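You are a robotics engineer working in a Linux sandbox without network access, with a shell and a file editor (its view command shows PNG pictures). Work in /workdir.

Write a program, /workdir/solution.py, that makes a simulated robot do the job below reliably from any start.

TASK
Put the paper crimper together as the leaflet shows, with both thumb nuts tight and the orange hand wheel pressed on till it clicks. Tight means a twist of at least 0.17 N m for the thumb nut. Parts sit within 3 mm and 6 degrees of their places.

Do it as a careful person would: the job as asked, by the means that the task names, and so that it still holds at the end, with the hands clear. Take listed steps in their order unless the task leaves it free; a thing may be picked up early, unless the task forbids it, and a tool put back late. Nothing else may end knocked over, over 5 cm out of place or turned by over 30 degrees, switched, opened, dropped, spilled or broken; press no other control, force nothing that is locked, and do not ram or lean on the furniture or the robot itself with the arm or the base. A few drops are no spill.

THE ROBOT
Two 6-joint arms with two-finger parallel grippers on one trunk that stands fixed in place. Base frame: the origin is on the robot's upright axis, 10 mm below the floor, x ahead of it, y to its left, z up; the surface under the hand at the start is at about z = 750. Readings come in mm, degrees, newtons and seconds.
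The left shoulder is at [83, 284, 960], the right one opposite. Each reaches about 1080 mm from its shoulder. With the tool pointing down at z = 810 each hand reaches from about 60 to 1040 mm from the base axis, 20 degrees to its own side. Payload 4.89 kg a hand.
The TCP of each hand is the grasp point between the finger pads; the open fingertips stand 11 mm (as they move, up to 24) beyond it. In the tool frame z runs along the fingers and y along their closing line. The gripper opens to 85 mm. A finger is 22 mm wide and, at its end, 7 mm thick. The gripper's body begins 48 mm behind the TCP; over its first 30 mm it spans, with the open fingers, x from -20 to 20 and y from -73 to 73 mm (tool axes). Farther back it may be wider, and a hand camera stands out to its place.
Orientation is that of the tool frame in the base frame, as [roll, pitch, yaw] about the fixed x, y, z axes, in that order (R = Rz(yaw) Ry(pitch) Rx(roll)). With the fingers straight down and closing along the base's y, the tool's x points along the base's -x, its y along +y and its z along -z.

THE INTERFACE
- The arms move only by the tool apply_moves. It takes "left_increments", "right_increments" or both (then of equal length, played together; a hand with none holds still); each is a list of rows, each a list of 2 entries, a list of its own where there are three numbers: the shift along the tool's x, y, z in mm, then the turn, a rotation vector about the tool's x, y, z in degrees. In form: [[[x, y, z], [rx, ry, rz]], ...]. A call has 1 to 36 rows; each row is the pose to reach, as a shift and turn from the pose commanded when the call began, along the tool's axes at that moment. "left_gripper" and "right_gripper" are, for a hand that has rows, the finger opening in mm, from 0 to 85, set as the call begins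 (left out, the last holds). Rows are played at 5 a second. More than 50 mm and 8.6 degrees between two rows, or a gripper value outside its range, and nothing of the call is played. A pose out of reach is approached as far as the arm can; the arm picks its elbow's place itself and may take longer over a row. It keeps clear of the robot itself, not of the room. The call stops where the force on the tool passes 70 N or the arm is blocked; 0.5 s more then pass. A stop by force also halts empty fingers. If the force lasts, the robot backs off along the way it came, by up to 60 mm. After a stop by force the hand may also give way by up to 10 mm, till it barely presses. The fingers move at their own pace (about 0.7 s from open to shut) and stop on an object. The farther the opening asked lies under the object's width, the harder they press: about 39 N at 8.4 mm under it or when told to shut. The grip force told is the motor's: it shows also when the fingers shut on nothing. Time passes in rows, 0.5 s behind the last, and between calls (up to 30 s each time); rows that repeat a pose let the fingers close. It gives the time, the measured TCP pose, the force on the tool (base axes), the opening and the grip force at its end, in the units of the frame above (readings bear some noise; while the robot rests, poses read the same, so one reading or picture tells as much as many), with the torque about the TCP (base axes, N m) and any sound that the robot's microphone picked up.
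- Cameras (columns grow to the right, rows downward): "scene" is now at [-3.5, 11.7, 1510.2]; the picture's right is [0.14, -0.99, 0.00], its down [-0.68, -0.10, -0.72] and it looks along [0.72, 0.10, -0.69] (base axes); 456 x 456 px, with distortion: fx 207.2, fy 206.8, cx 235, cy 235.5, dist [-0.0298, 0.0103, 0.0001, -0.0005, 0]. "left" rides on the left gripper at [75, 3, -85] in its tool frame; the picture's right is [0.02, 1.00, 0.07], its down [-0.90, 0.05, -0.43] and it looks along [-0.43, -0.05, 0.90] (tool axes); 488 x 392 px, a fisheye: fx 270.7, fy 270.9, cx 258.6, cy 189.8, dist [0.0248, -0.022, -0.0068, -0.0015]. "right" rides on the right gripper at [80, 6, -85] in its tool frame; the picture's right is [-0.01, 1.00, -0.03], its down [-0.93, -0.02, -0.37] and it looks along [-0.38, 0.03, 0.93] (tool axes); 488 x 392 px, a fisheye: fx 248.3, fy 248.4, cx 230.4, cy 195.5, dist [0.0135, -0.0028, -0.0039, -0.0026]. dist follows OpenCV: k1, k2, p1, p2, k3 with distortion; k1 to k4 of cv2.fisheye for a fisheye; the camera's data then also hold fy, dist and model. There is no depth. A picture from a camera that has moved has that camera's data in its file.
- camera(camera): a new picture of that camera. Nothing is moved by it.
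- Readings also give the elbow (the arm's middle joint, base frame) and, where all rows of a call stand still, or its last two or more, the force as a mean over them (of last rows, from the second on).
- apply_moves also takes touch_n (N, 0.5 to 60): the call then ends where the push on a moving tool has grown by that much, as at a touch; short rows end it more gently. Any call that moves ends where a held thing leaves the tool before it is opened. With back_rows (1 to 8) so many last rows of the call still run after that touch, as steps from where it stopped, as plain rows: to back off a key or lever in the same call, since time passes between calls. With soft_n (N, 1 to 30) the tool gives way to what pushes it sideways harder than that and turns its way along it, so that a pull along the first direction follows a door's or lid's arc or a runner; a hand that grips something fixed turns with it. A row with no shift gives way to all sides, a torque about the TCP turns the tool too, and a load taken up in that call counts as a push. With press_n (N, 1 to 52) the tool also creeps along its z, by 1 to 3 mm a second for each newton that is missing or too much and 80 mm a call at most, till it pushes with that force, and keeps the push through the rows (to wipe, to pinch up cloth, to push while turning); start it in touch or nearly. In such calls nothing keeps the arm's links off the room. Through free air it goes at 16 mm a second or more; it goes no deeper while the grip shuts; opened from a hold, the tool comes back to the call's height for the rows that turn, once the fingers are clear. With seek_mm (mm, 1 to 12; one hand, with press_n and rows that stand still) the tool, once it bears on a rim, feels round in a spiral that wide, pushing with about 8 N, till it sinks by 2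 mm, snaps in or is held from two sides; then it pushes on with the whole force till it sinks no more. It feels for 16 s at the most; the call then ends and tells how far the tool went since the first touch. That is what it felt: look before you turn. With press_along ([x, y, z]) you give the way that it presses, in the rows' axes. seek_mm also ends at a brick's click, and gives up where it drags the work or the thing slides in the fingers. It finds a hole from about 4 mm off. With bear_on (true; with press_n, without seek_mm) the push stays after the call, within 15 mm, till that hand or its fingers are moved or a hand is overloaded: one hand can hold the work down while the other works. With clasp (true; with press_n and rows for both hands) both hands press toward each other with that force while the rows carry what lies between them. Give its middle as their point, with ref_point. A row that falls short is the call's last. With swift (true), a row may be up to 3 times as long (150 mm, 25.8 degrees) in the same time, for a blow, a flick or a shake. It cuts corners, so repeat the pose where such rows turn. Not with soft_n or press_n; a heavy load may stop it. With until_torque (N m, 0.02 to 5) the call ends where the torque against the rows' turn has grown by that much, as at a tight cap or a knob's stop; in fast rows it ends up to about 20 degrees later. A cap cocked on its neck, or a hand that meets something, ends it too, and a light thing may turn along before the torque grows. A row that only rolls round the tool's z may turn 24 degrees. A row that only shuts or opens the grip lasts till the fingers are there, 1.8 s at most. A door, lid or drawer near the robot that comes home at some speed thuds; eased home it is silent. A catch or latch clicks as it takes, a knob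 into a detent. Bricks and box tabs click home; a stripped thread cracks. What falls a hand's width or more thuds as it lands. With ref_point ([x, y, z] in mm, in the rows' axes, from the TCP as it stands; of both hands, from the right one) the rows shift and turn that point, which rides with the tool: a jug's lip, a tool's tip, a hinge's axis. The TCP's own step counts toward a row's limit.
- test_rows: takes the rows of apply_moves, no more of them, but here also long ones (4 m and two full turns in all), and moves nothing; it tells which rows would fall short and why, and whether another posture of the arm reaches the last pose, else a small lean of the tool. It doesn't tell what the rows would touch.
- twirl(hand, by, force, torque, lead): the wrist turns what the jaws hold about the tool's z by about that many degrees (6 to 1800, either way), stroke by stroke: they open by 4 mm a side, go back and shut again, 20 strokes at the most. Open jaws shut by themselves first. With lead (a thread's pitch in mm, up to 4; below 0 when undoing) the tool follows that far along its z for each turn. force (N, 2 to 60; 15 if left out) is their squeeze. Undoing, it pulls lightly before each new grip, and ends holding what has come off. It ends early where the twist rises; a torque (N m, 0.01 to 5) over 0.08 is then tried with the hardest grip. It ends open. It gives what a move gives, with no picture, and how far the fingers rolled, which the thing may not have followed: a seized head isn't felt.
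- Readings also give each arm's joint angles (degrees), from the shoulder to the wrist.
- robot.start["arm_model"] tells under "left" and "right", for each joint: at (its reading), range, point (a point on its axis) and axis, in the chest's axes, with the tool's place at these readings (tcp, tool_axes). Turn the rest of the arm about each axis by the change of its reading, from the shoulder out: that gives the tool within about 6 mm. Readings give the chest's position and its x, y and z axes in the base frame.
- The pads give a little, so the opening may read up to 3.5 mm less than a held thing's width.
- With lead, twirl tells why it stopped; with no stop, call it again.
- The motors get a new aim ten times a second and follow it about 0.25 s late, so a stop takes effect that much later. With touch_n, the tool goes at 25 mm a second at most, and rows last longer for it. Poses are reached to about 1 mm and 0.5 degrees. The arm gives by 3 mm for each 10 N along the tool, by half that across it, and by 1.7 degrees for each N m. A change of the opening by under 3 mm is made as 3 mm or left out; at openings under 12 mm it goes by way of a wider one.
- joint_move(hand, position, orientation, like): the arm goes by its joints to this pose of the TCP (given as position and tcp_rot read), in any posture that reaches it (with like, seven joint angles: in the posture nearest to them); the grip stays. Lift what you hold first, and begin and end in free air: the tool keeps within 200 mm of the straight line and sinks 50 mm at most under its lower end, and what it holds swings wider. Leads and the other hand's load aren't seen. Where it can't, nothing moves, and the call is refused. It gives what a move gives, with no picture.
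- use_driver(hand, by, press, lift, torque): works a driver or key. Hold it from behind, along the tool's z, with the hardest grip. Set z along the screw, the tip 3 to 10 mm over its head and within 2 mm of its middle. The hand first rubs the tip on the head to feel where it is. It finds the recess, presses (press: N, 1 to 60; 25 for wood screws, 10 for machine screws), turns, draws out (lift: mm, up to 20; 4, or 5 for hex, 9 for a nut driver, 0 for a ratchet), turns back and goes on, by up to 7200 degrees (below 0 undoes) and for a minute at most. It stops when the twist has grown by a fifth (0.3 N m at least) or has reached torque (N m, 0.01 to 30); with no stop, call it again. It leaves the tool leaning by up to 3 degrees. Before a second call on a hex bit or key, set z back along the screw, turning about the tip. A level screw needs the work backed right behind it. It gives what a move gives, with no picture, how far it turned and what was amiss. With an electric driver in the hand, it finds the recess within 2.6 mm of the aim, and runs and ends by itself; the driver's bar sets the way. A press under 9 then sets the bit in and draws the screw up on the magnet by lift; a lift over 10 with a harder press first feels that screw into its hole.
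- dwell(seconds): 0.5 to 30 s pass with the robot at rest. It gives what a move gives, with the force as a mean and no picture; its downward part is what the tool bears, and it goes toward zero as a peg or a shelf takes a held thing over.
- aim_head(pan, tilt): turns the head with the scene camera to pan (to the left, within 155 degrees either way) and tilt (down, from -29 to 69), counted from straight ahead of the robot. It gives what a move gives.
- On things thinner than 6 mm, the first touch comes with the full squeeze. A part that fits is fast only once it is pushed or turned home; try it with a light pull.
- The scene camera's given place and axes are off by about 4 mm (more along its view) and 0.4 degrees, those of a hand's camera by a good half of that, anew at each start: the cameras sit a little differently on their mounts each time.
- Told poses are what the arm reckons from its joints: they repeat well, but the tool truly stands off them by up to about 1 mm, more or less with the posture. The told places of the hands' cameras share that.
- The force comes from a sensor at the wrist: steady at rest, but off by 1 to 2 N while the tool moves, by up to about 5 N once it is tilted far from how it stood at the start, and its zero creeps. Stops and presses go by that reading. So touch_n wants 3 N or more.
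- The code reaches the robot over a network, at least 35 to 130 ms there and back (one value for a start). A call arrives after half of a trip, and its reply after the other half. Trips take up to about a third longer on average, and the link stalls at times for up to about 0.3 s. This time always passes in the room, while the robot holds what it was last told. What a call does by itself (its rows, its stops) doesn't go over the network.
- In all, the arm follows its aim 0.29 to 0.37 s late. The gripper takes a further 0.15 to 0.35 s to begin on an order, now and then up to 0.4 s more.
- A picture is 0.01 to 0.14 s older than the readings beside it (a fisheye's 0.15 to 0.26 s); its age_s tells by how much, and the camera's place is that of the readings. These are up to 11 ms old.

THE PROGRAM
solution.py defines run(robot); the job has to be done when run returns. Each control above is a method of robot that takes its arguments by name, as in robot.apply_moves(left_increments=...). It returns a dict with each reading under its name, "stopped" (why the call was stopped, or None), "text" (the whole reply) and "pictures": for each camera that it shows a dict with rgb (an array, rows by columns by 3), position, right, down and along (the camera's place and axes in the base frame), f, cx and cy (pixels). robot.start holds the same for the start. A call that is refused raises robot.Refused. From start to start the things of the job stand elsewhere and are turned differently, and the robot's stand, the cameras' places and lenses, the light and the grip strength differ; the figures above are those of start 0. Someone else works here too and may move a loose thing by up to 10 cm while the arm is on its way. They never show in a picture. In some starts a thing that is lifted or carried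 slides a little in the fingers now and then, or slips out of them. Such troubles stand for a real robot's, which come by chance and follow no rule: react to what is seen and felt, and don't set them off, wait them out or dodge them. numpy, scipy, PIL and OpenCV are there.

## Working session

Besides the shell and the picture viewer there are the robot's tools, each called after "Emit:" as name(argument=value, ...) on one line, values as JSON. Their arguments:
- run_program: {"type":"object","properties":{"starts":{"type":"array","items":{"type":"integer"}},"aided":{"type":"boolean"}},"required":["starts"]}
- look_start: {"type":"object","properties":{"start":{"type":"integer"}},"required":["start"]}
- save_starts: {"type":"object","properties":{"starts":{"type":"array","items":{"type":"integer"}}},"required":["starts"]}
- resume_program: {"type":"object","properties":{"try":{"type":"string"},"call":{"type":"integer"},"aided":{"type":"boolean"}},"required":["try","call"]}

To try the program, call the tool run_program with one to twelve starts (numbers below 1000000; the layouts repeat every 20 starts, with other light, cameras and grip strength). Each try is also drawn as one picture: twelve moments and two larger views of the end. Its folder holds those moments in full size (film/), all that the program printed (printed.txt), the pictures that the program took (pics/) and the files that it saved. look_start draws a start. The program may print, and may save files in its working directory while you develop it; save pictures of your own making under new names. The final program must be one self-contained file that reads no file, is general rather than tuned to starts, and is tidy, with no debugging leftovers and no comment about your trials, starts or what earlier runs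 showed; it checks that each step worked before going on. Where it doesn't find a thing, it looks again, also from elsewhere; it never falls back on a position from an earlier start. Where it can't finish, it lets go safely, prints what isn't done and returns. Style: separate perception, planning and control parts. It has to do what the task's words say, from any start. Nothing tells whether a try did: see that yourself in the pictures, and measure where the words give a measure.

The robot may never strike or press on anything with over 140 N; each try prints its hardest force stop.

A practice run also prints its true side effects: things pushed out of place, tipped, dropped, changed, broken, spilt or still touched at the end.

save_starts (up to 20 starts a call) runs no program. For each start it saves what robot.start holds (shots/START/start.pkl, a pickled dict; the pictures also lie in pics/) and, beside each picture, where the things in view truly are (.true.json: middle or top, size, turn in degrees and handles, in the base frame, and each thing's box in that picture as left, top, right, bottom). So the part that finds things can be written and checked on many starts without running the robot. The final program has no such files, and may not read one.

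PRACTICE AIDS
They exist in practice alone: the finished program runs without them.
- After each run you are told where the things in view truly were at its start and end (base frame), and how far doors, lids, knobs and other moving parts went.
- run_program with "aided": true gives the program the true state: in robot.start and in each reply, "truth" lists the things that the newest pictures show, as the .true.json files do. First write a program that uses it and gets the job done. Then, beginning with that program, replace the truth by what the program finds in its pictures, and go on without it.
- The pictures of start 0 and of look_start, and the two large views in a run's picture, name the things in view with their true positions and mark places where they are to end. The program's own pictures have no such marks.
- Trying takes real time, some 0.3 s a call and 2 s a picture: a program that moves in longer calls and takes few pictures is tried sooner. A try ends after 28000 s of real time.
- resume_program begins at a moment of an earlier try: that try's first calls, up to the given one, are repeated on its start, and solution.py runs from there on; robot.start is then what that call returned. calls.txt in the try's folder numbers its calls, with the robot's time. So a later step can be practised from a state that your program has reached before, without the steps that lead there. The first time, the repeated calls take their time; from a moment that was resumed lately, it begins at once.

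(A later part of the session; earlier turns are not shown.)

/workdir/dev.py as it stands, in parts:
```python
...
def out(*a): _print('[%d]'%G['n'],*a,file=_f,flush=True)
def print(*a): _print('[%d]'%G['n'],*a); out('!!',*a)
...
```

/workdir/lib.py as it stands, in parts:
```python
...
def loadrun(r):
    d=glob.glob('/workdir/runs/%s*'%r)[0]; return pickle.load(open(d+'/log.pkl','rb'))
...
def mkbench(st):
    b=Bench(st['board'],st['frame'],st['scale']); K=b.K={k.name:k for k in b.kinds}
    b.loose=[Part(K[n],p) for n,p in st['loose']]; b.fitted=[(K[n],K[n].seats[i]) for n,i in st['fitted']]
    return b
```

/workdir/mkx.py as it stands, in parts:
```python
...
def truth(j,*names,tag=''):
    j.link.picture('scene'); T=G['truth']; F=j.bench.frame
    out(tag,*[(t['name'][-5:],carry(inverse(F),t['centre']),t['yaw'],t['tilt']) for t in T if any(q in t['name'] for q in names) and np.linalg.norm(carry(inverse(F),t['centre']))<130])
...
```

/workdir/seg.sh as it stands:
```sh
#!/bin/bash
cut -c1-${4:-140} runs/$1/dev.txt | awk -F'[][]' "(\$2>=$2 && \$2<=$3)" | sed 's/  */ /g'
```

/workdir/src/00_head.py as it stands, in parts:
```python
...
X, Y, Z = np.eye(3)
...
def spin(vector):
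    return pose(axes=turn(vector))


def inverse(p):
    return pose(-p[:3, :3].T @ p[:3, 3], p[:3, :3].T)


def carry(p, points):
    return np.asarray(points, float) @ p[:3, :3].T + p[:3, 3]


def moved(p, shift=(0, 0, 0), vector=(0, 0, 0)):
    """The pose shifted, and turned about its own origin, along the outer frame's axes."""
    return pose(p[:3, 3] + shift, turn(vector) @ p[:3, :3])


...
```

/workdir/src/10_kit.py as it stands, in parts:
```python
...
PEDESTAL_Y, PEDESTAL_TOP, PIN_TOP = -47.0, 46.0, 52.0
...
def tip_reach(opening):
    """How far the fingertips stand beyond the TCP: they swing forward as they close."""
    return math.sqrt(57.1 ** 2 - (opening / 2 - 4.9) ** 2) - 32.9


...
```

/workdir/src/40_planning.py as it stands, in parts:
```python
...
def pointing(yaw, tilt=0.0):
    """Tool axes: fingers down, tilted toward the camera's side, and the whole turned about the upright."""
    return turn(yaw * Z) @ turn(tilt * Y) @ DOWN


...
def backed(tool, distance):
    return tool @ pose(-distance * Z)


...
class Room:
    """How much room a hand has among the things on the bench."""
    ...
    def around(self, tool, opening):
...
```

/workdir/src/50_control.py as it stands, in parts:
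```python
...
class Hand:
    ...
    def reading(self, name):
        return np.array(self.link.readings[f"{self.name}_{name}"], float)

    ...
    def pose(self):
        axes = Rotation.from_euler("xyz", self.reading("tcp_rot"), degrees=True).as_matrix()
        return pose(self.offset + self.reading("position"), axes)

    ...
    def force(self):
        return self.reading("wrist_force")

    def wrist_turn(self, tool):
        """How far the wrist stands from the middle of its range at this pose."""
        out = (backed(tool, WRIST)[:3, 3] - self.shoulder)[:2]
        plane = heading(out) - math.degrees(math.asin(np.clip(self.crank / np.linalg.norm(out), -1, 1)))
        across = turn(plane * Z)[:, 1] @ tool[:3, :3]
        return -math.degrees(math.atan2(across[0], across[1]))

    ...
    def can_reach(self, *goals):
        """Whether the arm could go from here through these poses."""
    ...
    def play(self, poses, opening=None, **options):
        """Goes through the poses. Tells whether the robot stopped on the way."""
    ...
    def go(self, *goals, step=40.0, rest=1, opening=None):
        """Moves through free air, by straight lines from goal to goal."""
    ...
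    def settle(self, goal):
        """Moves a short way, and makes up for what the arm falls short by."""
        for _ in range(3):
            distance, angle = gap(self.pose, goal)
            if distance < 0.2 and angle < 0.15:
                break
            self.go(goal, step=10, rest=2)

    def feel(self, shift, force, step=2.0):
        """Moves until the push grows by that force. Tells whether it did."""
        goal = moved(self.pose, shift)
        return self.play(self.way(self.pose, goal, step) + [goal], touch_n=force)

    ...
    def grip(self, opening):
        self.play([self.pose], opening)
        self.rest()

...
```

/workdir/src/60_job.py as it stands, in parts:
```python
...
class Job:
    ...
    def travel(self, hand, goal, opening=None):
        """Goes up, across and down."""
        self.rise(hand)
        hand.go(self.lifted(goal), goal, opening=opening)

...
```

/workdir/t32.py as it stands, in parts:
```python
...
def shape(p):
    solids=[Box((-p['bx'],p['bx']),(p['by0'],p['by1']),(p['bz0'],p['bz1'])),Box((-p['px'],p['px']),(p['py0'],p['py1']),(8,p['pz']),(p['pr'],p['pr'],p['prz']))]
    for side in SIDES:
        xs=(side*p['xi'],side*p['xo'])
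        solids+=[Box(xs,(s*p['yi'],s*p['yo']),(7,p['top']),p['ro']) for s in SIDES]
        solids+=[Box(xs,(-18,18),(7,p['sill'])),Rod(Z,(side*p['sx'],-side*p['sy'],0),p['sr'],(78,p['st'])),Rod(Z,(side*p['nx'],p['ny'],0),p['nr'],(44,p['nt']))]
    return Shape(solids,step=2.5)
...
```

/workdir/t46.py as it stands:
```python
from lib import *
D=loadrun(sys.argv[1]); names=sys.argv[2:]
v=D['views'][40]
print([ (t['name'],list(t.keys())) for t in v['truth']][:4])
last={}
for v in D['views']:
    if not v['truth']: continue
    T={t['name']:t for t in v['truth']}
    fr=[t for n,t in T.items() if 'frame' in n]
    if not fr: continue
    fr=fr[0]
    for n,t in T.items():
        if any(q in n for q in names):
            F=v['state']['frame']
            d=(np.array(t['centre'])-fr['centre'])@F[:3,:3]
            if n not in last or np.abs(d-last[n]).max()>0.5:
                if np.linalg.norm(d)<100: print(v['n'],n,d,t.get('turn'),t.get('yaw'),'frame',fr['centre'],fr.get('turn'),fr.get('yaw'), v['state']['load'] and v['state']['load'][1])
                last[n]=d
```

Emit:
resume_program(try="026_start7", call=390, aided=true)

```text
start 7: the program ran to its end; ended at 935 s after 27 calls; force stops 0; side effects: the hand isn't clear of crimper nut1; picture: runs/027_start7/film.png
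truly, at the start (base frame, mm): brass bearing middle [457.0, 243.0, 757.0], turned 120.0 degrees; brass bearing middle [388.0, -97.0, 757.0], turned 105.0 degrees; white bearing middle [374.0, 85.0, 762.0], turned -112.0 degrees; white bearing middle [602.0, -28.0, 762.0], turned 14.0 degrees; black bearing middle [579.0, 89.0, 758.0], turned 3.0 degrees; black bearing middle [342.0, -20.0, 758.0], turned -102.0 degrees; long roller middle [524.0, 215.0, 763.0], turned 10.0 degrees; short roller middle [628.0, 189.0, 762.0], turned -145.0 degrees; crimper bridge middle [606.0, -269.0, 761.0], turned -81.0 degrees; feed plate middle [506.0, -213.0, 763.0], turned 111.0 degrees; hand wheel middle [533.0, -276.0, 760.0], turned -62.0 degrees; thumb nut middle [611.0, -130.0, 757.0], turned 62.0 degrees; thumb nut middle [407.0, -326.0, 757.0], turned 11.0 degrees; leaflet middle [781.0, 40.0, 871.0], turned -86.0 degrees; crimper frame middle [520.0, -26.0, 799.0], turned -91.0 degrees; blue project board middle [495.0, -25.0, 753.0], turned -91.0 degrees
truly, at the end (base frame, mm): brass bearing middle [536.0, 37.0, 783.0], turned 87.0 degrees; brass bearing middle [530.0, -82.0, 783.0], turned 87.0 degrees; white bearing middle [535.0, 37.0, 802.0], turned -93.0 degrees; white bearing middle [530.0, -82.0, 802.0], turned -93.0 degrees; black bearing middle [535.0, 37.0, 821.0], turned 87.0 degrees; black bearing middle [530.0, -81.0, 821.0], turned -93.0 degrees; long roller middle [532.0, -30.0, 789.0], turned -3.0 degrees; short roller middle [533.0, -22.0, 813.0], turned 177.0 degrees; crimper bridge middle [533.0, -22.0, 834.0], turned 87.0 degrees; feed plate middle [519.0, -15.0, 779.0], turned -97.0 degrees; hand wheel middle [533.0, -276.0, 760.0], turned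 -62.0 degrees; thumb nut middle [611.0, -130.0, 757.0], turned 62.0 degrees; thumb nut middle [512.0, -80.0, 845.0], turned -131.0 degrees; crimper frame middle [519.0, -21.0, 799.0], turned -93.0 degrees; blue project board middle [495.0, -25.0, 753.0], turned -91.0 degrees; leaflet middle [781.0, 40.0, 871.0], turned -86.0 degrees
```

Emit:
resume_program(try="026_start9", call=521, aided=true)

```text
start 9: the program ran to its end; ended at 1311 s after 73 calls; force stops 0; side effects: the hand isn't clear of crimper head0; picture: runs/028_start9/film.png
truly, at the start (base frame, mm): brass bearing middle [459.0, 100.0, 764.0], turned 52.0 degrees; brass bearing middle [505.0, 210.0, 764.0], turned -58.0 degrees; white bearing middle [540.0, -106.0, 769.0], turned -178.0 degrees; white bearing middle [421.0, 150.0, 769.0], turned 44.0 degrees; black bearing middle [473.0, 296.0, 765.0], turned 102.0 degrees; black bearing middle [354.0, 46.0, 754.0], turned 20.0 degrees; long roller middle [575.0, 234.0, 772.0], turned 1.0 degrees; short roller middle [643.0, 243.0, 772.0], turned -179.0 degrees; crimper bridge middle [648.0, -223.0, 768.0], turned 118.0 degrees; feed plate middle [559.0, -185.0, 769.0], turned 84.0 degrees; hand wheel middle [477.0, -258.0, 767.0], turned 60.0 degrees; thumb nut middle [477.0, -19.0, 764.0], turned 167.0 degrees; thumb nut middle [451.0, -127.0, 764.0], turned -122.0 degrees; leaflet middle [831.0, -59.0, 878.0], turned -93.0 degrees; crimper frame middle [561.0, 16.0, 805.0], turned -89.0 degrees; blue project board middle [536.0, 16.0, 759.0], turned -89.0 degrees
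truly, at the end (base frame, mm): brass bearing middle [574.0, -39.0, 789.0], turned 91.0 degrees; brass bearing middle [573.0, 78.0, 789.0], turned -89.0 degrees; white bearing middle [574.0, -40.0, 808.0], turned 91.0 degrees; white bearing middle [573.0, 78.0, 808.0], turned 91.0 degrees; black bearing middle [573.0, 78.0, 827.0], turned 91.0 degrees; black bearing middle [575.0, -39.0, 827.0], turned -90.0 degrees; long roller middle [574.0, 12.0, 795.0], turned 1.0 degrees; short roller middle [574.0, 20.0, 819.0], turned -179.0 degrees; crimper bridge middle [574.0, 19.0, 839.0], turned -89.0 degrees; feed plate middle [528.0, 19.0, 807.0], turned 92.0 degrees; hand wheel middle [477.0, -258.0, 767.0], turned 60.0 degrees; thumb nut middle [591.0, 78.0, 850.0], turned -47.0 degrees; thumb nut middle [557.0, -39.0, 850.0], turned 96.0 degrees; crimper frame middle [560.0, 19.0, 805.0], turned -89.0 degrees; blue project board middle [536.0, 16.0, 759.0], turned -89.0 degrees; leaflet middle [831.0, -59.0, 878.0], turned -93.0 degrees
```

```bash
cd /workdir && cut -c1-220 runs/027_start7/dev.txt | sed 's/  */ /g'; cut -c1-200 runs/028_start9/dev.txt | sed 's/  */ /g' | grep -v "('" | cut -c1-120 | head -50
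```

```text
[390] start tcp [ 57.7 -20.9 120.2] w 29.0 F [-0.3 -0.2 -0.1] wrist 65 True
[391] ('plate', array([ -7.5, -15.9, 28.7]), -97.0, 90) ('b nut', array([ 57.7, -20.6, 100.7]), 148.0, 0) ('frame', array([ -1.5, -15.7, 48.7]), -93.0, 0)
[392] twirl 687.2 ['fingers rolled: 160.0', 'strokes: 2']
[392] tw0 tcp [ 58.1 -20.8 119.8] w 35.3 F [0.1 0.4 0.5] wrist -95 True
[393] ('plate', array([ -7.5, -15.9, 28.7]), -97.0, 90) ('b nut', array([ 57.7, -20.6, 99.7]), -11.0, 0) ('frame', array([ -1.5, -15.7, 48.7]), -93.0, 0)
[394] twirl 703.7 ['fingers rolled: 160.0', 'strokes: 2']
[394] tw1 tcp [ 57.9 -20.7 119.7] w 35.3 F [0.1 0.3 0.3] wrist -135 True
[395] ('plate', array([ -7.5, -15.9, 28.7]), -97.0, 90) ('b nut', array([ 57.7, -20.6, 99.7]), -171.0, 0) ('frame', array([ -1.5, -15.7, 48.7]), -93.0, 0)
[396] twirl 727.9 ['fingers rolled: 160.0', 'strokes: 3']
[396] tw2 tcp [ 57.9 -20.6 119.8] w 35.3 F [ 0.2 0.6 -0.1] wrist -114 True
[397] ('plate', array([ -7.5, -15.9, 28.7]), -97.0, 90) ('b nut', array([ 57.7, -20.6, 98.7]), 29.0, 0) ('frame', array([ -1.5, -15.7, 48.7]), -93.0, 0)
[398] twirl 744.1 ['fingers rolled: 160.0', 'strokes: 2']
[398] tw3 tcp [ 58.2 -20.6 119.8] w 35.3 F [-0.1 0.3 0.1] wrist -154 True
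[399] ('plate', array([ -7.5, -15.9, 28.7]), -97.0, 90) ('b nut', array([ 58.7, -20.5, 98.7]), -132.0, 0) ('frame', array([ -0.5, -15.6, 48.7]), -93.0, 0)
[400] twirl 770.8 ['fingers rolled: 160.0', 'strokes: 3']
[400] tw4 tcp [ 58.9 -20.6 120. ] w 36.4 F [ 0.3 0.2 -0. ] wrist -74 True
[401] ('plate', array([ -7.5, -15.9, 28.7]), -97.0, 90) ('b nut', array([ 58.7, -20.5, 97.7]), 69.0, 0) ('frame', array([ -0.5, -15.6, 48.7]), -93.0, 0)
[402] twirl 787.3 ['fingers rolled: 160.0', 'strokes: 2']
[402] tw5 tcp [ 58.3 -20.6 119.8] w 35.3 F [ 0.2 -0.2 -0.3] wrist -114 True
[403] ('plate', array([ -7.5, -15.9, 28.7]), -97.0, 90) ('b nut', array([ 58.7, -20.5, 97.7]), -91.0, 0) ('frame', array([ -0.5, -15.6, 48.7]), -93.0, 0)
[404] twirl 804.8 ['fingers rolled: 160.0', 'strokes: 2']
[404] tw6 tcp [ 58.8 -21.9 119.5] w 36.4 F [0.3 0.1 0.1] wrist -154 True
[405] ('plate', array([ -6.5, -15.8, 28.7]), -97.0, 90) ('b nut', array([ 58.7, -20.5, 96.7]), 109.0, 0) ('frame', array([ -0.5, -15.6, 48.7]), -93.0, 0)
[406] twirl 829.0 ['fingers rolled: 160.0', 'strokes: 3']
[406] tw7 tcp [ 58.3 -21. 119.3] w 35.3 F [ 0.2 0.3 -0.2] wrist -134 True
[407] ('plate', array([ -7.5, -15.9, 28.7]), -97.0, 90) ('b nut', array([ 58.7, -20.5, 96.7]), -50.0, 0) ('frame', array([ -0.5, -15.6, 48.7]), -93.0, 0)
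[408] twirl 853.1 ['fingers rolled: 160.0', 'strokes: 3']
[408] tw8 tcp [ 58.2 -21.1 119. ] w 35.3 F [0.5 0.1 0.5] wrist -114 True
[409] ('plate', array([ -7.5, -15.9, 28.7]), -97.0, 90) ('b nut', array([ 58.7, -20.5, 96.7]), 150.0, 0) ('frame', array([ -0.5, -15.6, 48.7]), -93.0, 0)
[410] twirl 869.4 ['fingers rolled: 160.0', 'strokes: 2']
[410] tw9 tcp [ 58.5 -21. 118.9] w 35.7 F [0.1 0. 0.1] wrist -154 True
[411] ('plate', array([ -7.5, -15.9, 28.7]), -97.0, 90) ('b nut', array([ 58.7, -20.5, 95.7]), -10.0, 0) ('frame', array([ -0.5, -15.6, 48.7]), -93.0, 0)
[412] twirl 893.9 ['fingers rolled: 160.0', 'strokes: 3']
[412] tw10 tcp [ 58.2 -21.3 118.6] w 35.7 F [0.1 0.4 0.4] wrist -134 True
[413] ('plate', array([ -7.5, -15.9, 28.7]), -97.0, 90) ('b nut', array([ 58.7, -20.5, 95.7]), -170.0, 0) ('frame', array([ -0.5, -15.6, 48.7]), -93.0, 0)
[414] twirl 918.4 ['fingers rolled: 160.0', 'strokes: 3']
[414] tw11 tcp [ 58.4 -21.2 118.5] w 35.3 F [0.1 0.7 0.2] wrist -115 True
[415] ('plate', array([ -7.5, -15.9, 28.7]), -97.0, 90) ('b nut', array([ 58.7, -20.5, 94.7]), 29.0, 0) ('frame', array([ -0.5, -15.6, 48.7]), -93.0, 0)
[416] twirl 934.9 ['fingers rolled: 160.0', 'strokes: 2']
[416] tw12 tcp [ 58.3 -20.7 119. ] w 35.3 F [ 0.7 0.1 -0.2] wrist -154 True
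[417] ('plate', array([ -7.5, -15.9, 28.7]), -97.0, 90) ('b nut', array([ 57.7, -20.6, 94.7]), -131.0, 0) ('frame', array([ -1.5, -15.7, 48.7]), -93.0, 0)
[521] start tcp [-59.3 18.2 116.5] w 36.0 F [-0.9 0.4 -0.1] wrist -9 True
[523] play tcp [-59.3 18.1 116.6] w 36.0 F [-0.9 0.1 0.1] wrist 60 True
[525] play tcp [-59.4 18. 116.7] w 22.8 F [-1.2 0.8 0.5] wrist 60 True
[528] play tcp [-59.5 17.7 116.7] w 36.4 F [-0.5 -0.6 0.8] wrist 60 True
[531] play tcp [-59.5 18.7 116.7] w 36.4 F [-0.7 -0.7 0. ] wrist 51 True
[533] play tcp [-59.7 18.2 116.9] w 23.2 F [-0.1 1. -0.4] wrist 51 True
[536] play tcp [-58.8 18.8 117. ] w 36.0 F [-0.9 -0.3 0.4] wrist 51 True
[539] play tcp [-59.7 17.8 116.2] w 36.0 F [-0.5 -0.1 0.1] wrist 42 True
[541] play tcp [-59.4 18.3 116.5] w 24.0 F [0.5 1.3 1.6] wrist 42 True
[544] play tcp [-60.2 17.3 116.5] w 36.8 F [-0.6 -0.2 0.5] wrist 42 True
[547] play tcp [-58.4 18.8 116. ] w 36.4 F [-0.5 0.2 -0. ] wrist 33 True
[549] play tcp [-59.3 18.1 116.2] w 24.4 F [-3.2 0.7 0.5] wrist 32 True
[552] play tcp [-59.9 19. 116.3] w 36.0 F [-0.2 -0.4 0. ] wrist 33 True
[555] play tcp [-58.1 18. 116. ] w 36.0 F [-1.2 0. -0.1] wrist 24 True
[557] play tcp [-58.5 18. 116.2] w 24.0 F [-2.2 -1.7 1.6] wrist 24 True
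[560] play tcp [-59.6 18.2 116.2] w 36.4 F [-0.6 -0.4 0. ] wrist 24 True
[562] flats [22.8, 23.2, 24.0, 24.4, 24.0] 0.08
[563] play tcp [-57.6 18.1 115.9] w 36.4 F [-0.9 -0.4 0. ] wrist 56 True
[565] play tcp [-58.8 17.9 117.2] w 36.4 F [-1. -0.2 0.3] wrist 56 True
[567] play tcp [-59.9 17.9 116.3] w 36.4 F [-0.8 -0.1 0.2] wrist 56 True
[569] play tcp [-60.5 18.3 116.6] w 22.8 F [-2.2 -0.4 3. ] wrist 56 True
[572] play tcp [-60.7 18.1 116.5] w 22.3 F [-2.2 -4.7 14.3] wrist 56 True
[574] play tcp [-60.7 17.9 116.5] w 22.3 F [-0.7 -0.1 12. ] wrist 54 True
[576] play tcp [-60.8 17.8 116.4] w 22.3 F [-0.5 0. 11.5] wrist 51 True
[578] play tcp [-60.7 17.6 116.4] w 22.3 F [-3. -2. 12.1] wrist 48 True
[580] play tcp [-60.9 17.5 116.4] w 22.3 F [ 0.1 -5.5 15.1] wrist 44 True
[582] play tcp [-60.8 17.4 116.3] w 22.8 F [-0.1 -3.4 13. ] wrist 42 True
[584] play tcp [-60.9 17.3 116.3] w 22.8 F [-1.7 -3.5 11.1] wrist 39 True
[586] play tcp [-60.9 17.2 116.2] w 22.8 F [-1. -6.6 13.5] wrist 36 True
[588] play tcp [-61.1 17.2 116.1] w 22.8 F [-2.4 -6.4 12.8] wrist 33 True
[589] twist [-0.01, 0.07, 0.28, 0.14, 0.08, 0.27, 0.34, 0.5] 22.80 12.80
[590] play tcp [-61. 18.1 116.1] w 22.8 F [-5.6 -0.1 0.3] wrist 32 True
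[592] play tcp [-60.1 18.5 116.2] w 36.4 F [-0.6 -0.3 0.4] wrist 32 True
```

```bash
cd /workdir && sed 's/  */ /g; s/array//g' runs/028_start9/dev.txt | grep "('" | cut -c1-170 | awk 'NR<3 || NR>17'; grep -h "twist \[" runs/02[256]*/dev.txt | cut -c1-150
```

```text
[522] ('plate', ([ -0.3, -44.1, 50. ]), 91.0, 0) ('b nut', ([-59.5, 18.6, 93. ]), -24.0, 0) ('b nut', ([ 58.1, -15.8, 93. ]), 96.0, 0) ('frame', ([ -0.9, -12.1, 48. ]), -
[524] ('plate', ([ -0.3, -44.1, 50. ]), 91.0, 0) ('b nut', ([-59.5, 18.6, 93. ]), -24.0, 0) ('b nut', ([ 58.1, -15.8, 93. ]), 96.0, 0) ('frame', ([ -0.9, -12.1, 48. ]), -
[566] ('plate', ([ -4.3, -44.1, 50. ]), 92.0, 0) ('b nut', ([-62.5, 20.6, 93. ]), -24.0, 0) ('b nut', ([ 54.1, -15.8, 93. ]), 95.0, 0) ('frame', ([ -3.8, -11.1, 48. ]), -
[568] ('plate', ([ -4.3, -44.1, 50. ]), 92.0, 0) ('b nut', ([-62.5, 20.6, 93. ]), -24.0, 0) ('b nut', ([ 54.1, -15.8, 93. ]), 95.0, 0) ('frame', ([ -3.8, -11.1, 48. ]), -
[570] ('plate', ([ -4.3, -45.1, 50. ]), 93.0, 0) ('b nut', ([-63.5, 17.7, 93. ]), -23.0, 0) ('b nut', ([ 54.1, -15.8, 93. ]), 96.0, 0) ('frame', ([ -4.9, -12.1, 48. ]), -
[573] ('plate', ([ -4.3, -45.1, 50. ]), 93.0, 0) ('b nut', ([-63.5, 17.7, 93. ]), -23.0, 0) ('b nut', ([ 54.1, -15.8, 93. ]), 96.0, 0) ('frame', ([ -4.9, -12.1, 48. ]), -
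[575] ('plate', ([ -4.3, -45.1, 50. ]), 93.0, 0) ('b nut', ([-63.5, 17.7, 93. ]), -26.0, 0) ('b nut', ([ 54.1, -15.8, 93. ]), 96.0, 0) ('frame', ([ -4.9, -12.1, 48. ]), -
[577] ('plate', ([ -4.3, -45.1, 50. ]), 93.0, 0) ('b nut', ([-63.5, 17.7, 93. ]), -29.0, 0) ('b nut', ([ 54.1, -15.8, 93. ]), 96.0, 0) ('frame', ([ -4.9, -12.1, 48. ]), -
[579] ('plate', ([ -4.3, -45.1, 50. ]), 93.0, 0) ('b nut', ([-63.5, 17.7, 93. ]), -32.0, 0) ('b nut', ([ 54.1, -15.8, 93. ]), 96.0, 0) ('frame', ([ -4.9, -12.1, 48. ]), -
[581] ('plate', ([ -4.3, -45.1, 50. ]), 93.0, 0) ('b nut', ([-63.5, 18.7, 93. ]), -35.0, 0) ('b nut', ([ 54.1, -15.8, 93. ]), 96.0, 0) ('frame', ([ -4.9, -12.1, 48. ]), -
[583] ('plate', ([ -4.3, -45.1, 50. ]), 93.0, 0) ('b nut', ([-63.5, 18.7, 93. ]), -38.0, 0) ('b nut', ([ 54.1, -15.8, 93. ]), 96.0, 0) ('frame', ([ -4.9, -12.1, 48. ]), -
[585] ('plate', ([ -4.3, -45.1, 50. ]), 92.0, 0) ('b nut', ([-63.5, 18.7, 93. ]), -41.0, 0) ('b nut', ([ 54.1, -15.8, 93. ]), 96.0, 0) ('frame', ([ -4.9, -12.1, 48. ]), -
[587] ('plate', ([ -4.3, -45.1, 50. ]), 92.0, 0) ('b nut', ([-63.5, 18.7, 93. ]), -44.0, 0) ('b nut', ([ 54.1, -15.8, 93. ]), 96.0, 0) ('frame', ([ -4.9, -12.1, 48. ]), -
[589] ('plate', ([ -4.3, -45.1, 50. ]), 92.0, 0) ('b nut', ([-63.5, 18.7, 93. ]), -46.0, 0) ('b nut', ([ 54.1, -15.8, 93. ]), 96.0, 0) ('frame', ([ -4.9, -12.1, 48. ]), -
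[591] ('plate', ([ -5.3, -44.1, 50. ]), 92.0, 0) ('b nut', ([-63.5, 19.7, 93. ]), -47.0, 0) ('b nut', ([ 54.1, -15.8, 93. ]), 96.0, 0) ('frame', ([ -4.9, -12.1, 48. ]), -
[593] ('plate', ([ -5.3, -44.1, 50. ]), 92.0, 0) ('b nut', ([-63.5, 19.7, 93. ]), -47.0, 0) ('b nut', ([ 53.1, -15.8, 93. ]), 96.0, 0) ('frame', ([ -4.9, -12.1, 48. ]), -
[436]    twist [0.0, 0.0, 0.09, 0.06, 0.01, -0.04, -0.04, 0.11, 0.16, 0.15, 0.24, 0.23, 0.3, 0.23, 0.36, 0.33] 22.40 9.70
[486]    twist [0.0, 0.0, 0.07, 0.18, 0.22, 0.25, 0.25, 0.33, 0.25, 0.34] 22.40 11.40
[459]    twist [0.0, 0.0, 0.25, 0.22, 0.06, 0.13, 0.38, 0.37] 23.60 13.20
[515]    twist [0.0, 0.0, 0.21, 0.18, 0.21, 0.23, 0.23, 0.3, 0.32, 0.11, 0.25, 0.35, 0.31, 0.27, 0.18, 0.41] 21.60 13.90
[404]    twist [0.0, 0.0, 0.13, 0.04, 0.22, 0.21, 0.24, 0.13, 0.34, 0.3, 0.27, 0.39] 24.00 13.70
[458]    twist [0.0, 0.0, 0.11, 0.17, 0.1, 0.28, 0.28, 0.25, 0.25, 0.18, 0.07, 0.24, 0.26, 0.36, 0.37] 22.50 10.90
[475]    twist [0.0, 0.0, 0.14, 0.14, 0.15, 0.22, 0.16, 0.28, 0.3, 0.39, 0.39] 22.00 13.60
[526]    twist [0.0, 0.0, 0.2, 0.25, 0.23, 0.28, 0.28, 0.36, 0.31, 0.3, 0.44] 22.00 12.10
[507]    twist [0.0, 0.0, 0.15, 0.23, 0.28, 0.13, 0.34, 0.21, 0.35] 23.20 13.30
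[557]    twist [0.0, 0.0, 0.13, 0.15, 0.21, 0.15, 0.21, 0.32, 0.27, 0.35, 0.43] 24.40 13.20
[396]    twist [0.0, 0.0, 0.17, 0.06, 0.1, 0.04, 0.19, 0.37, 0.24, 0.56] 23.10 15.80
[464]    twist [0.0, 0.0, -0.04, 0.03, 0.16, 0.18, 0.03, 0.08, 0.0, 0.49, 0.13, 0.1, 0.42] 24.70 10.20
[439]    twist [0.16, 0.08, 0.25, 0.19, 0.15, 0.16, 0.18, 0.39, 0.25, 0.26, 0.44, 0.27, 0.25, 0.43, 0.47] 23.10 9.10
[514]    twist [0.04, 0.07, 0.07, 0.15, 0.39, 0.21, 0.42, 0.35] 22.80 10.10
[475]    twist [0.15, 0.01, 0.08, 0.15, -0.02, 0.14, 0.39, 0.49] 22.30 13.30
[564]    twist [0.15, 0.33, 0.11, 0.42, 0.32, 0.47, 0.27, 0.28, 0.3, 0.28, 0.62, 0.64] 22.80 10.30
```

```bash
cd /workdir && cat > x1.py <<'E'
def experiment(j):
    h=j.right; o=j.left; F=j.bench.frame; k=j.bench.scale
    def rep(tag):
        out(tag,'tcp',carry(inverse(F),h.pose[:3,3]),'w',h.opening,'F',h.force@F[:3,:3],'oF',o.force@F[:3,:3],'otcp',carry(inverse(F),o.pose[:3,3]))
        truth(j,'plate','nut')
    def buzz(g):
        h.grip(g); m=[]
        for i in range(6):
            h.play([h.pose]); m.append(h.reading('moment')[2])
        out('buzz',g,'w',h.opening,'ff',h.reading('finger_force'),np.round(m,2).tolist()); h.grip(35)
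    rep('start')
    for g in (21,18,0): buzz(g)
    rep('a')
    room=Room(j.bench)
    for yaw in (0,20,40):
      for tilt in (45,52,60):
        T=F@pose(k*np.array([0,PEDESTAL_Y,PIN_TOP]),pointing(90-yaw*o.side,-tilt))@pose((-11,0,-tip_reach(0)))
        out(yaw,tilt,'room %.1f'%room.around(moved(T,8*Z),0),o.can_reach(moved(backed(T,50),80*Z),backed(T,50),T),T[:3,2]@F[:3,:3],T[:3,0]@F[:3,:3])
    T=F@pose(k*np.array([0,PEDESTAL_Y,PIN_TOP]),pointing(90-20*o.side,-52))@pose((-11,0,-tip_reach(0)))
    j.travel(o,backed(moved(T,10*Z),70),0); o.go(moved(T,8*Z),step=15); o.settle(moved(T,6*Z))
    o.feel(-10*Z,4); rep('touch')
    o.play([o.pose]*3,press_n=15,press_along=(-Z@o.pose[:3,:3]).tolist(),bear_on=True); rep('bear')
    for g in (21,18,0): buzz(g)
    rep('b')
    h.grip(21); tw=[]
    for i in range(9):
        h.play([h.pose@spin(a*Z) for a in (1.5,3,3)]); tw.append(h.reading('moment')[2])
    out('tw',np.round(tw,2).tolist()); rep('c'); h.grip(35)
    for a in (150,0,-150):
        h.go(moved(h.pose,vector=(a-h.wrist_turn(h.pose))*Z)); rep('sweep')
E
python mkx.py x1.py 026_start9 521
```

```text
(no output)
```

Emit:
resume_program(try="026_start9", call=521, aided=true)

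```text
start 9: the program ran to its end; ended at 1364 s after 101 calls; force stops 0; side effects: crimper table is still touched; picture: runs/029_start9/film.png
truly, at the start (base frame, mm): brass bearing middle [459.0, 100.0, 764.0], turned 52.0 degrees; brass bearing middle [505.0, 210.0, 764.0], turned -58.0 degrees; white bearing middle [540.0, -106.0, 769.0], turned -178.0 degrees; white bearing middle [421.0, 150.0, 769.0], turned 44.0 degrees; black bearing middle [473.0, 296.0, 765.0], turned 102.0 degrees; black bearing middle [354.0, 46.0, 754.0], turned 20.0 degrees; long roller middle [575.0, 234.0, 772.0], turned 1.0 degrees; short roller middle [643.0, 243.0, 772.0], turned -179.0 degrees; crimper bridge middle [648.0, -223.0, 768.0], turned 118.0 degrees; feed plate middle [559.0, -185.0, 769.0], turned 84.0 degrees; hand wheel middle [477.0, -258.0, 767.0], turned 60.0 degrees; thumb nut middle [477.0, -19.0, 764.0], turned 167.0 degrees; thumb nut middle [451.0, -127.0, 764.0], turned -122.0 degrees; leaflet middle [831.0, -59.0, 878.0], turned -93.0 degrees; crimper frame middle [561.0, 16.0, 805.0], turned -89.0 degrees; blue project board middle [536.0, 16.0, 759.0], turned -89.0 degrees
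truly, at the end (base frame, mm): brass bearing middle [577.0, -44.0, 789.0], turned 92.0 degrees; brass bearing middle [573.0, 74.0, 789.0], turned -88.0 degrees; white bearing middle [573.0, 74.0, 808.0], turned 92.0 degrees; black bearing middle [573.0, 74.0, 827.0], turned 92.0 degrees; long roller middle [575.0, 8.0, 795.0], turned 2.0 degrees; short roller middle [575.0, 16.0, 819.0], turned -178.0 degrees; crimper bridge middle [575.0, 15.0, 839.0], turned -88.0 degrees; feed plate middle [530.0, 14.0, 807.0], turned 92.0 degrees; hand wheel middle [477.0, -258.0, 767.0], turned 60.0 degrees; thumb nut middle [591.0, 74.0, 850.0], turned -28.0 degrees; thumb nut middle [559.0, -44.0, 850.0], turned 97.0 degrees; crimper frame middle [561.0, 15.0, 805.0], turned -88.0 degrees; blue project board middle [536.0, 16.0, 759.0], turned -89.0 degrees; leaflet middle [831.0, -59.0, 878.0], turned -93.0 degrees
```

```bash
cd /workdir && cat > last.sh <<'E'
#!/bin/bash
d=$(ls -d runs/* | tail -1); sed 's/  */ /g; s/array//g' $d/dev.txt | cut -c1-${1:-190}
E
chmod +x last.sh; ./last.sh
```

```text
[521] start tcp [-59.3 18.2 116.5] w 36.0 F [-0.9 0.4 -0.1] oF [-1. 0.6 -0.1] otcp [-321.8 -92.4 290.8]
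[522] ('plate', ([ -0.3, -44.1, 50. ]), 91.0, 0) ('b nut', ([-59.5, 18.6, 93. ]), -24.0, 0) ('b nut', ([ 58.1, -15.8, 93. ]), 96.0, 0)
[530] buzz 21 w 24.4 ff 21.8 [0.0, 0.0, 0.01, 0.0, 0.0, 0.01]
[540] buzz 18 w 24.4 ff 48.4 [-0.07, -0.09, -0.01, 0.06, 0.08, 0.06]
[550] buzz 0 w 24.4 ff 82.5 [0.02, -0.06, 0.03, 0.0, 0.1, -0.03]
[552] a tcp [-58.6 18.1 116.6] w 34.8 F [-0.6 0.1 -0.3] oF [-1. 0.6 -0. ] otcp [-321.8 -92.4 290.8]
[553] ('plate', ([ -0.2, -43.1, 50. ]), 92.0, 0) ('b nut', ([-59.5, 18.6, 93. ]), -24.0, 0) ('b nut', ([ 58.1, -13.8, 93. ]), 97.0, 0)
[554] 0 45 room 5.7 True [ 0. 0.7 -0.7] [-0. -0.7 -0.7]
[555] 0 52 room 6.1 True [ 0. 0.8 -0.6] [-0. -0.6 -0.8]
[556] 0 60 room 6.6 True [ 0. 0.9 -0.5] [-0. -0.5 -0.9]
[557] 20 45 room 4.9 True [ 0.2 0.7 -0.7] [-0.2 -0.7 -0.7]
[558] 20 52 room 4.8 True [ 0.3 0.7 -0.6] [-0.2 -0.6 -0.8]
[559] 20 60 room 6.0 True [ 0.3 0.8 -0.5] [-0.2 -0.5 -0.9]
[560] 40 45 room 3.9 True [ 0.5 0.5 -0.7] [-0.5 -0.5 -0.7]
[561] 40 52 room 4.3 True [ 0.5 0.6 -0.6] [-0.4 -0.5 -0.8]
[562] 40 60 room 5.1 True [ 0.6 0.7 -0.5] [-0.3 -0.4 -0.9]
[568] touch tcp [-58.8 18.4 116.7] w 34.8 F [-0.5 0.1 0.1] oF [-4.1 -1.3 3.1] otcp [ -4.2 -57.4 74.5]
[569] ('plate', ([ -0.2, -43.1, 50. ]), 92.0, 0) ('b nut', ([-59.5, 18.6, 93. ]), -24.0, 0) ('b nut', ([ 58.1, -13.8, 93. ]), 97.0, 0)
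[570] bear tcp [-58.9 18.2 116.8] w 34.8 F [-0.4 0.1 0.2] oF [-5.1 -1.9 14.2] otcp [ -4.3 -57.7 74.2]
[571] ('plate', ([ -0.2, -43.1, 50. ]), 92.0, 0) ('b nut', ([-59.5, 18.6, 93. ]), -24.0, 0) ('b nut', ([ 58.1, -13.8, 93. ]), 97.0, 0)
[579] buzz 21 w 24.4 ff 22.3 [-0.01, -0.02, 0.01, 0.0, 0.01, 0.0]
[589] buzz 18 w 24.4 ff 48.0 [-0.12, 0.01, 0.07, -0.03, -0.1, 0.02]
[599] buzz 0 w 24.4 ff 82.6 [0.1, 0.06, -0.01, 0.12, -0.03, 0.1]
[601] b tcp [-58.9 17.8 117. ] w 34.8 F [-0.8 -0.5 -0.2] oF [-4.9 -1. 14.4] otcp [ -4.3 -57.3 74.2]
[602] ('plate', ([ -0.2, -42.1, 50. ]), 92.0, 0) ('b nut', ([-59.5, 19.6, 93. ]), -25.0, 0) ('b nut', ([ 58.1, -13.8, 93. ]), 97.0, 0)
[613] tw [0.13, 0.19, 0.15, 0.12, 0.11, 0.08, 0.06, 0.01, 0.01]
[613] c tcp [-59.6 18. 117. ] w 22.8 F [-4.6 -1.8 0.2] oF [-4.6 -0.8 14.2] otcp [ -4.3 -57.3 74.1]
[614] ('plate', ([ -0.2, -42.1, 50. ]), 92.0, 0) ('b nut', ([-59.5, 19.6, 93. ]), -28.0, 0) ('b nut', ([ 58.1, -13.8, 93. ]), 97.0, 0)
[617] sweep tcp [-59.2 17.9 116.9] w 35.2 F [-0.5 -0.2 0.4] oF [-4.6 -0.7 14.2] otcp [ -4.3 -57.3 74.2]
[618] ('plate', ([ -0.2, -42.1, 50. ]), 92.0, 0) ('b nut', ([-59.5, 19.6, 93. ]), -28.0, 0) ('b nut', ([ 58.1, -13.8, 93. ]), 97.0, 0)
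[619] sweep tcp [-59.3 18.2 117.2] w 35.2 F [-1.3 0.1 0. ] oF [-4.5 -0.7 14.3] otcp [ -4.3 -57.3 74.2]
[620] ('plate', ([ -0.2, -42.1, 50. ]), 92.0, 0) ('b nut', ([-59.5, 19.6, 93. ]), -28.0, 0) ('b nut', ([ 58.1, -13.8, 93. ]), 97.0, 0)
[621] sweep tcp [-59.1 18.1 116.9] w 35.2 F [-0.8 0.1 0.4] oF [-4.6 -0.9 14.3] otcp [ -4.3 -57.3 74.2]
[622] ('plate', ([ -0.2, -42.1, 50. ]), 92.0, 0) ('b nut', ([-59.5, 19.6, 93. ]), -28.0, 0) ('b nut', ([ 58.1, -13.8, 93. ]), 97.0, 0)
```

```bash
cd /workdir
./seg.sh 026_start8 130 340 150 | grep -v "held\|lies\|seek " | head -70; python t46.py 026_start8 roller | cut -c1-150
```

```text
[134] insert brass bearing (0, 0) short 0.2 [0.7 0.4 3. ]
[141] frame [-0.1 -0.1] -0.0 sup 0.74
[141] seated brass bearing sup 0.92 [ 0.4 -0.1 0. ] [0.3 0.6 0.4]
[141] ATTEMPT long roller t 251.8 cpu 25
[146] bed short roller [ 0. 0. -1.9] [-1. -0.1 0. ] 3.0
[146] check white bearing [700.1 147.7 755.4] sup 0.76 0.69 [-0.6 0.8 1.9] [-0.9 -0.7 0. ]
[146] bed white bearing [ 0. 0. -1.9] [ 0.9 0.7 -0. ] 2.3
[146] check black bearing [380.9 276.6 744.8] sup 0.74 0.71 [ 1.4 -0.7 2.1] [ 0.2 -1. -0.1]
[152] TAKE long roller left [592.7 223.4 758.7] lean 0 hold [ 0. 0. 16.9] open 36 w 22.0/22.4 err [-0.3 -0.6 -0.2] 
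[156] stands 0.67 0.75
[165] insert long roller (0, 0) short 2.2 [-0.2 -0.1 2.2]
[166] insert long roller wiggle short 1.3 [-0.6 -0.5 4.8]
[173] frame [0.3 0.2] 0.0 sup 0.73
[173] seated long roller sup 0.69 [-0.4 0.7 0. ] [ 0. 0.5 -0.7]
[173] ATTEMPT white bearing t 305.8 cpu 27
[184] TAKE white bearing left [669.5 3.8 755.4] lean 0 hold [ 0. 0. 21.] open 32 w 18.5/18.3 err [ 0. 0. -0.3] 
[188] stands 0.77 0.80
[203] insert white bearing (0, 0) short 7.8 [0.1 0.9 3.2]
[204] insert white bearing wiggle short 7.5 [-0.5 0.9 7.5]
[213] insert white bearing (0, 0) short 36.8 [-0.5 0.5 3.5]
[214] apply_moves 366.3 ['the left tool went since the first touch: [-0.2, -0.4, -29.0]', 'stopped in row 2 (left hand): it sank and bears again, o
[215] insert white bearing wiggle short 7.6 [-1.9 0.6 5.5]
[216] !! white bearing: it does not go into its seat; trying again
[228] frame [-0.4 -0.5] 0.3 sup 0.72
[228] ATTEMPT white bearing t 395.1 cpu 29
[233] bed short roller [0. 0. 0.5] [ 1.8 0.1 -0. ] 2.6
[239] TAKE white bearing left [700.1 147.5 755.4] lean 0 hold [ 0. 0. 21.] open 27 w 18.5/18.3 err [-0.5 -0. -0.1] 
[243] stands 0.76 0.81
[254] insert white bearing (0, 0) short 7.6 [-0.7 0.9 5.4]
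[255] insert white bearing wiggle short 7.5 [-0.9 1. 7.5]
[272] insert white bearing (0, 0) short 7.8 [0.4 1. 2.9]
[273] insert white bearing wiggle short 7.5 [-0.7 1.5 7.8]
[274] !! white bearing: it does not go into its seat; trying again
[286] frame [-0.5 -0.7] 1.4 sup 0.70
[286] ATTEMPT white bearing t 493.0 cpu 31
[296] TAKE white bearing left [432.4 136.3 755.4] lean 0 hold [ 0. 0. 21.] open 32 w 18.5/18.3 err [ 0.4 -0.1 -0.1] 
[300] stands 0.70 0.83
[309] insert white bearing (0, 0) short 36.8 [2.6 0.1 2.5]
[310] apply_moves 529.1 ['the left tool went since the first touch: [0.9, -0.1, -29.2]', 'stopped in row 2 (left hand): it sank and bears again, or
[311] insert white bearing wiggle short 7.5 [-0.7 0.5 6.1]
[320] insert white bearing (0, 0) short 37.2 [2.9 0.3 2.4]
[321] apply_moves 551.5 ['the left tool went since the first touch: [1.2, 0.2, -29.6]', 'stopped in row 2 (left hand): it sank and bears again, or 
[322] insert white bearing wiggle short 7.5 [-0.9 0.9 5.5]
[323] !! white bearing: it does not go into its seat; trying again
[335] frame [-0.2 -0.1] -0.1 sup 0.72
[335] ATTEMPT white bearing t 580.2 cpu 32
[('brass bearing', ['name', 'centre', 'size', 'yaw', 'tilt', 'foot_top_z']), ('brass bearing', ['name', 'centre', 'size', 'yaw', 'tilt', 'foot_top_z']
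158 long roller [ 5.68 13.74 11.  ] None 6.0 frame [585.0, 1.0, 792.0] None -87.0 long roller
171 long roller [ 5.68 13.74 -8.  ] None 15.0 frame [585.0, 1.0, 792.0] None -87.0 None
206 long roller [ 5.64 12.73 -8.  ] None 12.0 frame [585.0, 1.0, 792.0] None -87.0 white bearing
226 long roller [ 5.69 13.73 -8.  ] None 10.0 frame [585.0, 1.0, 792.0] None -87.0 None
257 long roller [ 5.71 12.7  -8.  ] None 10.0 frame [585.0, 2.0, 792.0] None -87.0 white bearing
284 long roller [ 5.77 13.7  -8.  ] None 11.0 frame [584.0, 2.0, 792.0] None -86.0 None
365 long roller [ 5.99 12.57 -8.  ] None 12.0 frame [584.0, 2.0, 792.0] None -85.0 white bearing
420 long roller [ 6.16 13.53 -8.  ] None 12.0 frame [583.0, 2.0, 792.0] None -85.0 white bearing
482 long roller [  6.27  13.48 -10.  ] None 5.0 frame [583.0, 2.0, 792.0] None -85.0 None
532 short roller [-1.78 13.23 34.  ] None 7.0 frame [583.0, 2.0, 792.0] None -85.0 short roller
545 short roller [-1.78 13.23 16.  ] None 18.0 frame [583.0, 2.0, 792.0] None -85.0 None
653 short roller [-2.79 13.32 16.  ] None 12.0 frame [583.0, 2.0, 792.0] None -85.0 None
681 long roller [  7.25  13.39 -10.  ] None 5.0 frame [583.0, 3.0, 792.0] None -85.0 black bearing
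681 short roller [-1.8  13.22 16.  ] None 13.0 frame [583.0, 3.0, 792.0] None -85.0 black bearing
777 long roller [  6.33  13.45 -10.  ] None 6.0 frame [583.0, 3.0, 792.0] None -84.0 black bearing
777 short roller [-2.73 13.33 16.  ] None 13.0 frame [583.0, 3.0, 792.0] None -84.0 black bearing
798 long roller [  7.23  12.36 -10.  ] None 5.0 frame [580.0, 6.0, 792.0] None -85.0 None
798 short roller [-1.83 12.24 16.  ] None 12.0 frame [580.0, 6.0, 792.0] None -85.0 None
828 long roller [  7.19  13.42 -10.  ] None 5.0 frame [579.0, 6.0, 792.0] None -85.0 black bearing
828 short roller [-1.86 13.22 16.  ] None 12.0 frame [579.0, 6.0, 792.0] None -85.0 black bearing
942 short roller [-2.79 13.32 16.  ] None 13.0 frame [579.0, 6.0, 792.0] None -85.0 None
```

```bash
cd /workdir && cat > t48.py <<'E'
from lib import *
for r in sys.argv[1:]:
    D=loadrun(r); print(r); seen=set()
    for v in D['views']:
        st=v['state']
        if not v['truth'] or st['scale']==1: continue
        B=mkbench(st); F=B.frame
        def err(k,P):
            c=carry(P,(k.shape.lo+k.shape.hi)/2); t=min(v['truth'],key=lambda t:np.linalg.norm(c-t['centre'])); return (c-t['centre'])@F[:3,:3]
        if st['load'] and 'roller' in st['load'][1]:
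            k=B.K[st['load'][1]]; P=v['tool']@st['load'][2]
            fr=[t for t in v['truth'] if 'frame' in t['name']]
            fe=(carry(F,B.scale*np.array([0,-14,49.75]))-fr[0]['centre'])@F[:3,:3] if fr else ''
            print(' ',v['n'],k.name,'perceived-true',err(k,P),'frame',fe,'held',st['load'][2][:3,3],'cam x',v['tool'][:3,0]@F[:3,0]>0)
E
python t48.py 026_start7 026_start8 026_start9; grep "insert .* roller" runs/02[256]*/dev.txt | cut -c6-110
```

```text
026_start7
  153 long roller perceived-true [ 0.32 -0.28 -0.38] frame [-0.77  0.33  0.36] held [ 8.27  0.   16.82] cam x False
  156 long roller perceived-true [ 0.2   0.15 -0.58] frame [-0.77  0.33  0.36] held [ 7.49  0.09 16.83] cam x False
  158 long roller perceived-true [0.14 0.13 0.23] frame [-0.77  0.33  0.36] held [ 7.56 -0.12 16.82] cam x False
  249 short roller perceived-true [ 0.36  0.63 -0.33] frame [-0.15  0.21  0.37] held [ 0.25  0.   16.48] cam x False
  252 short roller perceived-true [ 0.41 -0.59  1.66] frame [-0.15  0.21  0.37] held [ 0.01 -0.14 16.49] cam x False
  254 short roller perceived-true [-0.44 -0.31  1.25] frame [-0.15  0.21  0.37] held [ 0.65  0.04 16.5 ] cam x False
026_start8
  153 long roller perceived-true [ 1.09  0.26 -0.2 ] frame [-0.26 -0.12 -0.12] held [ 0.38  0.   17.  ] cam x False
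  156 long roller perceived-true [ 1.14 -0.33 -0.47] frame [-0.26 -0.12 -0.12] held [-0.34 -0.19 17.01] cam x False
  158 long roller perceived-true [ 0.98 -0.31 -0.48] frame [-0.26 -0.12 -0.12] held [-0.48 -0.09 17.  ] cam x False
  527 short roller perceived-true [ 0.45 -0.03 -0.27] frame [-0.48  0.07 -0.12] held [-0.1   0.   16.12] cam x False
  530 short roller perceived-true [ 1.72  0.25 -0.17] frame [-0.48  0.07 -0.12] held [-0.78  0.18 16.12] cam x False
  532 short roller perceived-true [ 1.4   0.27 -0.47] frame [-0.48  0.07 -0.12] held [-0.37  0.3  16.12] cam x False
026_start9
  153 long roller perceived-true [0.44 0.31 0.15] frame [-0.23  0.5   0.58] held [-0.1   0.   16.67] cam x False
  156 long roller perceived-true [ 0.75 -0.02 -0.17] frame [-0.23  0.5   0.58] held [-0.64 -0.25 16.65] cam x False
  158 long roller perceived-true [ 1.27 -0.05 -0.48] frame [-0.23  0.5   0.58] held [-0.96  0.15 16.65] cam x False
  266 short roller perceived-true [-0.3  -0.38 -0.28] frame [-0.31  0.42  0.58] held [-0.31  0.   16.99] cam x False
  269 short roller perceived-true [ 0.2  -0.42 -0.98] frame [-0.31  0.42  0.58] held [-0.65  0.28 16.98] cam x False
  271 short roller perceived-true [ 0.41  0.41 -0.88] frame [-0.31  0.42  0.58] held [-0.84  0.21 16.98] cam x False
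022_start0/dev.txt:[154]   insert long roller (0, 0) short 1.2 [ 1.2 -0.6  3.2]
022_start0/dev.txt:[239]   insert short roller (0, 0) short 4.0 [ 0.3 -0.7  3.1]
022_start0/dev.txt:[240]   insert short roller [-0.2 -0.8  1.4] short 1.4 [ 0.2 -0.2  8.1]
022_start1/dev.txt:[173]   insert long roller (0, 0) short 1.1 [ 2.4 -0.4  1.8]
022_start1/dev.txt:[260]   insert short roller (0, 0) short 2.7 [ 0.  -0.7  2.4]
022_start1/dev.txt:[261]   insert short roller [ 1.5  2.2 -0.8] short -0.8 [ 0.5 -0.2 -0.2]
025_start1/dev.txt:[162]   insert long roller (0, 0) short 0.3 [ 0.2 -0.2  2.1]
025_start1/dev.txt:[258]   insert short roller (0, 0) short -0.5 [ 0.4 -0.1  1.4]
025_start2/dev.txt:[181]   insert long roller (0, 0) short -0.0 [ 0.1 -0.3  3. ]
025_start2/dev.txt:[294]   insert short roller (0, 0) short -0.3 [ 0.3 -0.7  2.7]
025_start3/dev.txt:[162]   insert long roller (0, 0) short 0.1 [-0.2 -0.2  2.4]
025_start3/dev.txt:[255]   insert short roller (0, 0) short -0.4 [-0.8  0.2  3.2]
025_start4/dev.txt:[196]   insert long roller (0, 0) short 1.3 [0.5 0.5 2.2]
025_start4/dev.txt:[292]   insert short roller (0, 0) short 3.1 [0.5 0.  3.2]
025_start4/dev.txt:[293]   insert short roller [ 2.7  2.2 -1.1] short -1.1 [-2.4 -5.   8.8]
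025_start5/dev.txt:[164]   insert long roller (0, 0) short 4.4 [ 0.5 -0.7  2.7]
025_start5/dev.txt:[165]   insert long roller [0.9 0.2 0.7] short 0.7 [-1.7 -2.7  6.6]
025_start5/dev.txt:[290]   insert short roller (0, 0) short 6.7 [ 0.  -0.8  2.8]
025_start5/dev.txt:[291]   insert short roller [1.  0.2 3.9] short 3.9 [0.1 3.1 7. ]
025_start5/dev.txt:[298]   insert short roller (1, 0) short 9.3 [ 0.9 -1.2  2. ]
025_start5/dev.txt:[299]   insert short roller [-0.1  0.3  3.7] short 3.8 [ 0.6 -1.3  0.9]
025_start5/dev.txt:[308]   insert short roller (-1, 0) short 4.2 [ 0.2 -0.5  2.9]
025_start5/dev.txt:[309]   insert short roller [ 1.5 -0.1  2.3] short 2.3 [0.5 1.4 6.5]
025_start5/dev.txt:[318]   insert short roller (0, 1) short 8.3 [ 2.9 -0.1  2.2]
025_start5/dev.txt:[319]   insert short roller [5.7 1.2 3.3] short 3.3 [ 3.  -1.4  5.4]
025_start5/dev.txt:[326]   insert short roller (0, -1) short 7.7 [ 0.6 -0.6  3.3]
025_start5/dev.txt:[327]   insert short roller [ 0.2 -1.1  7. ] short 7.0 [ 5.6 -3.8  6.7]
025_start5/dev.txt:[366]   insert short roller (0, 0) short -0.5 [ 0.  -0.6  2.3]
025_start6/dev.txt:[161]   insert long roller (0, 0) short 0.7 [ 0.  -0.4  2.1]
025_start6/dev.txt:[254]   insert short roller (0, 0) short -0.1 [0.  0.5 2.2]
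026_start7/dev.txt:[161]   insert long roller (0, 0) short -0.7 [-1.4  0.4  3.3]
026_start7/dev.txt:[259]   insert short roller (0, 0) short 0.8 [-0.6 -0.4  1.6]
026_start8/dev.txt:[165]   insert long roller (0, 0) short 2.2 [-0.2 -0.1  2.2]
026_start8/dev.txt:[166]   insert long roller wiggle short 1.3 [-0.6 -0.5  4.8]
026_start8/dev.txt:[539]   insert short roller (0, 0) short 3.3 [2.9 0.4 2.6]
026_start8/dev.txt:[540]   insert short roller wiggle short 1.2 [-0.3  0.8  5. ]
026_start9/dev.txt:[165]   insert long roller (0, 0) short 3.1 [0.1 0.3 2.5]
026_start9/dev.txt:[166]   insert long roller wiggle short -0.8 [-1.1  1.6  6.3]
026_start9/dev.txt:[276]   insert short roller (0, 0) short -1.4 [-0.2  1.9  1.6]
```

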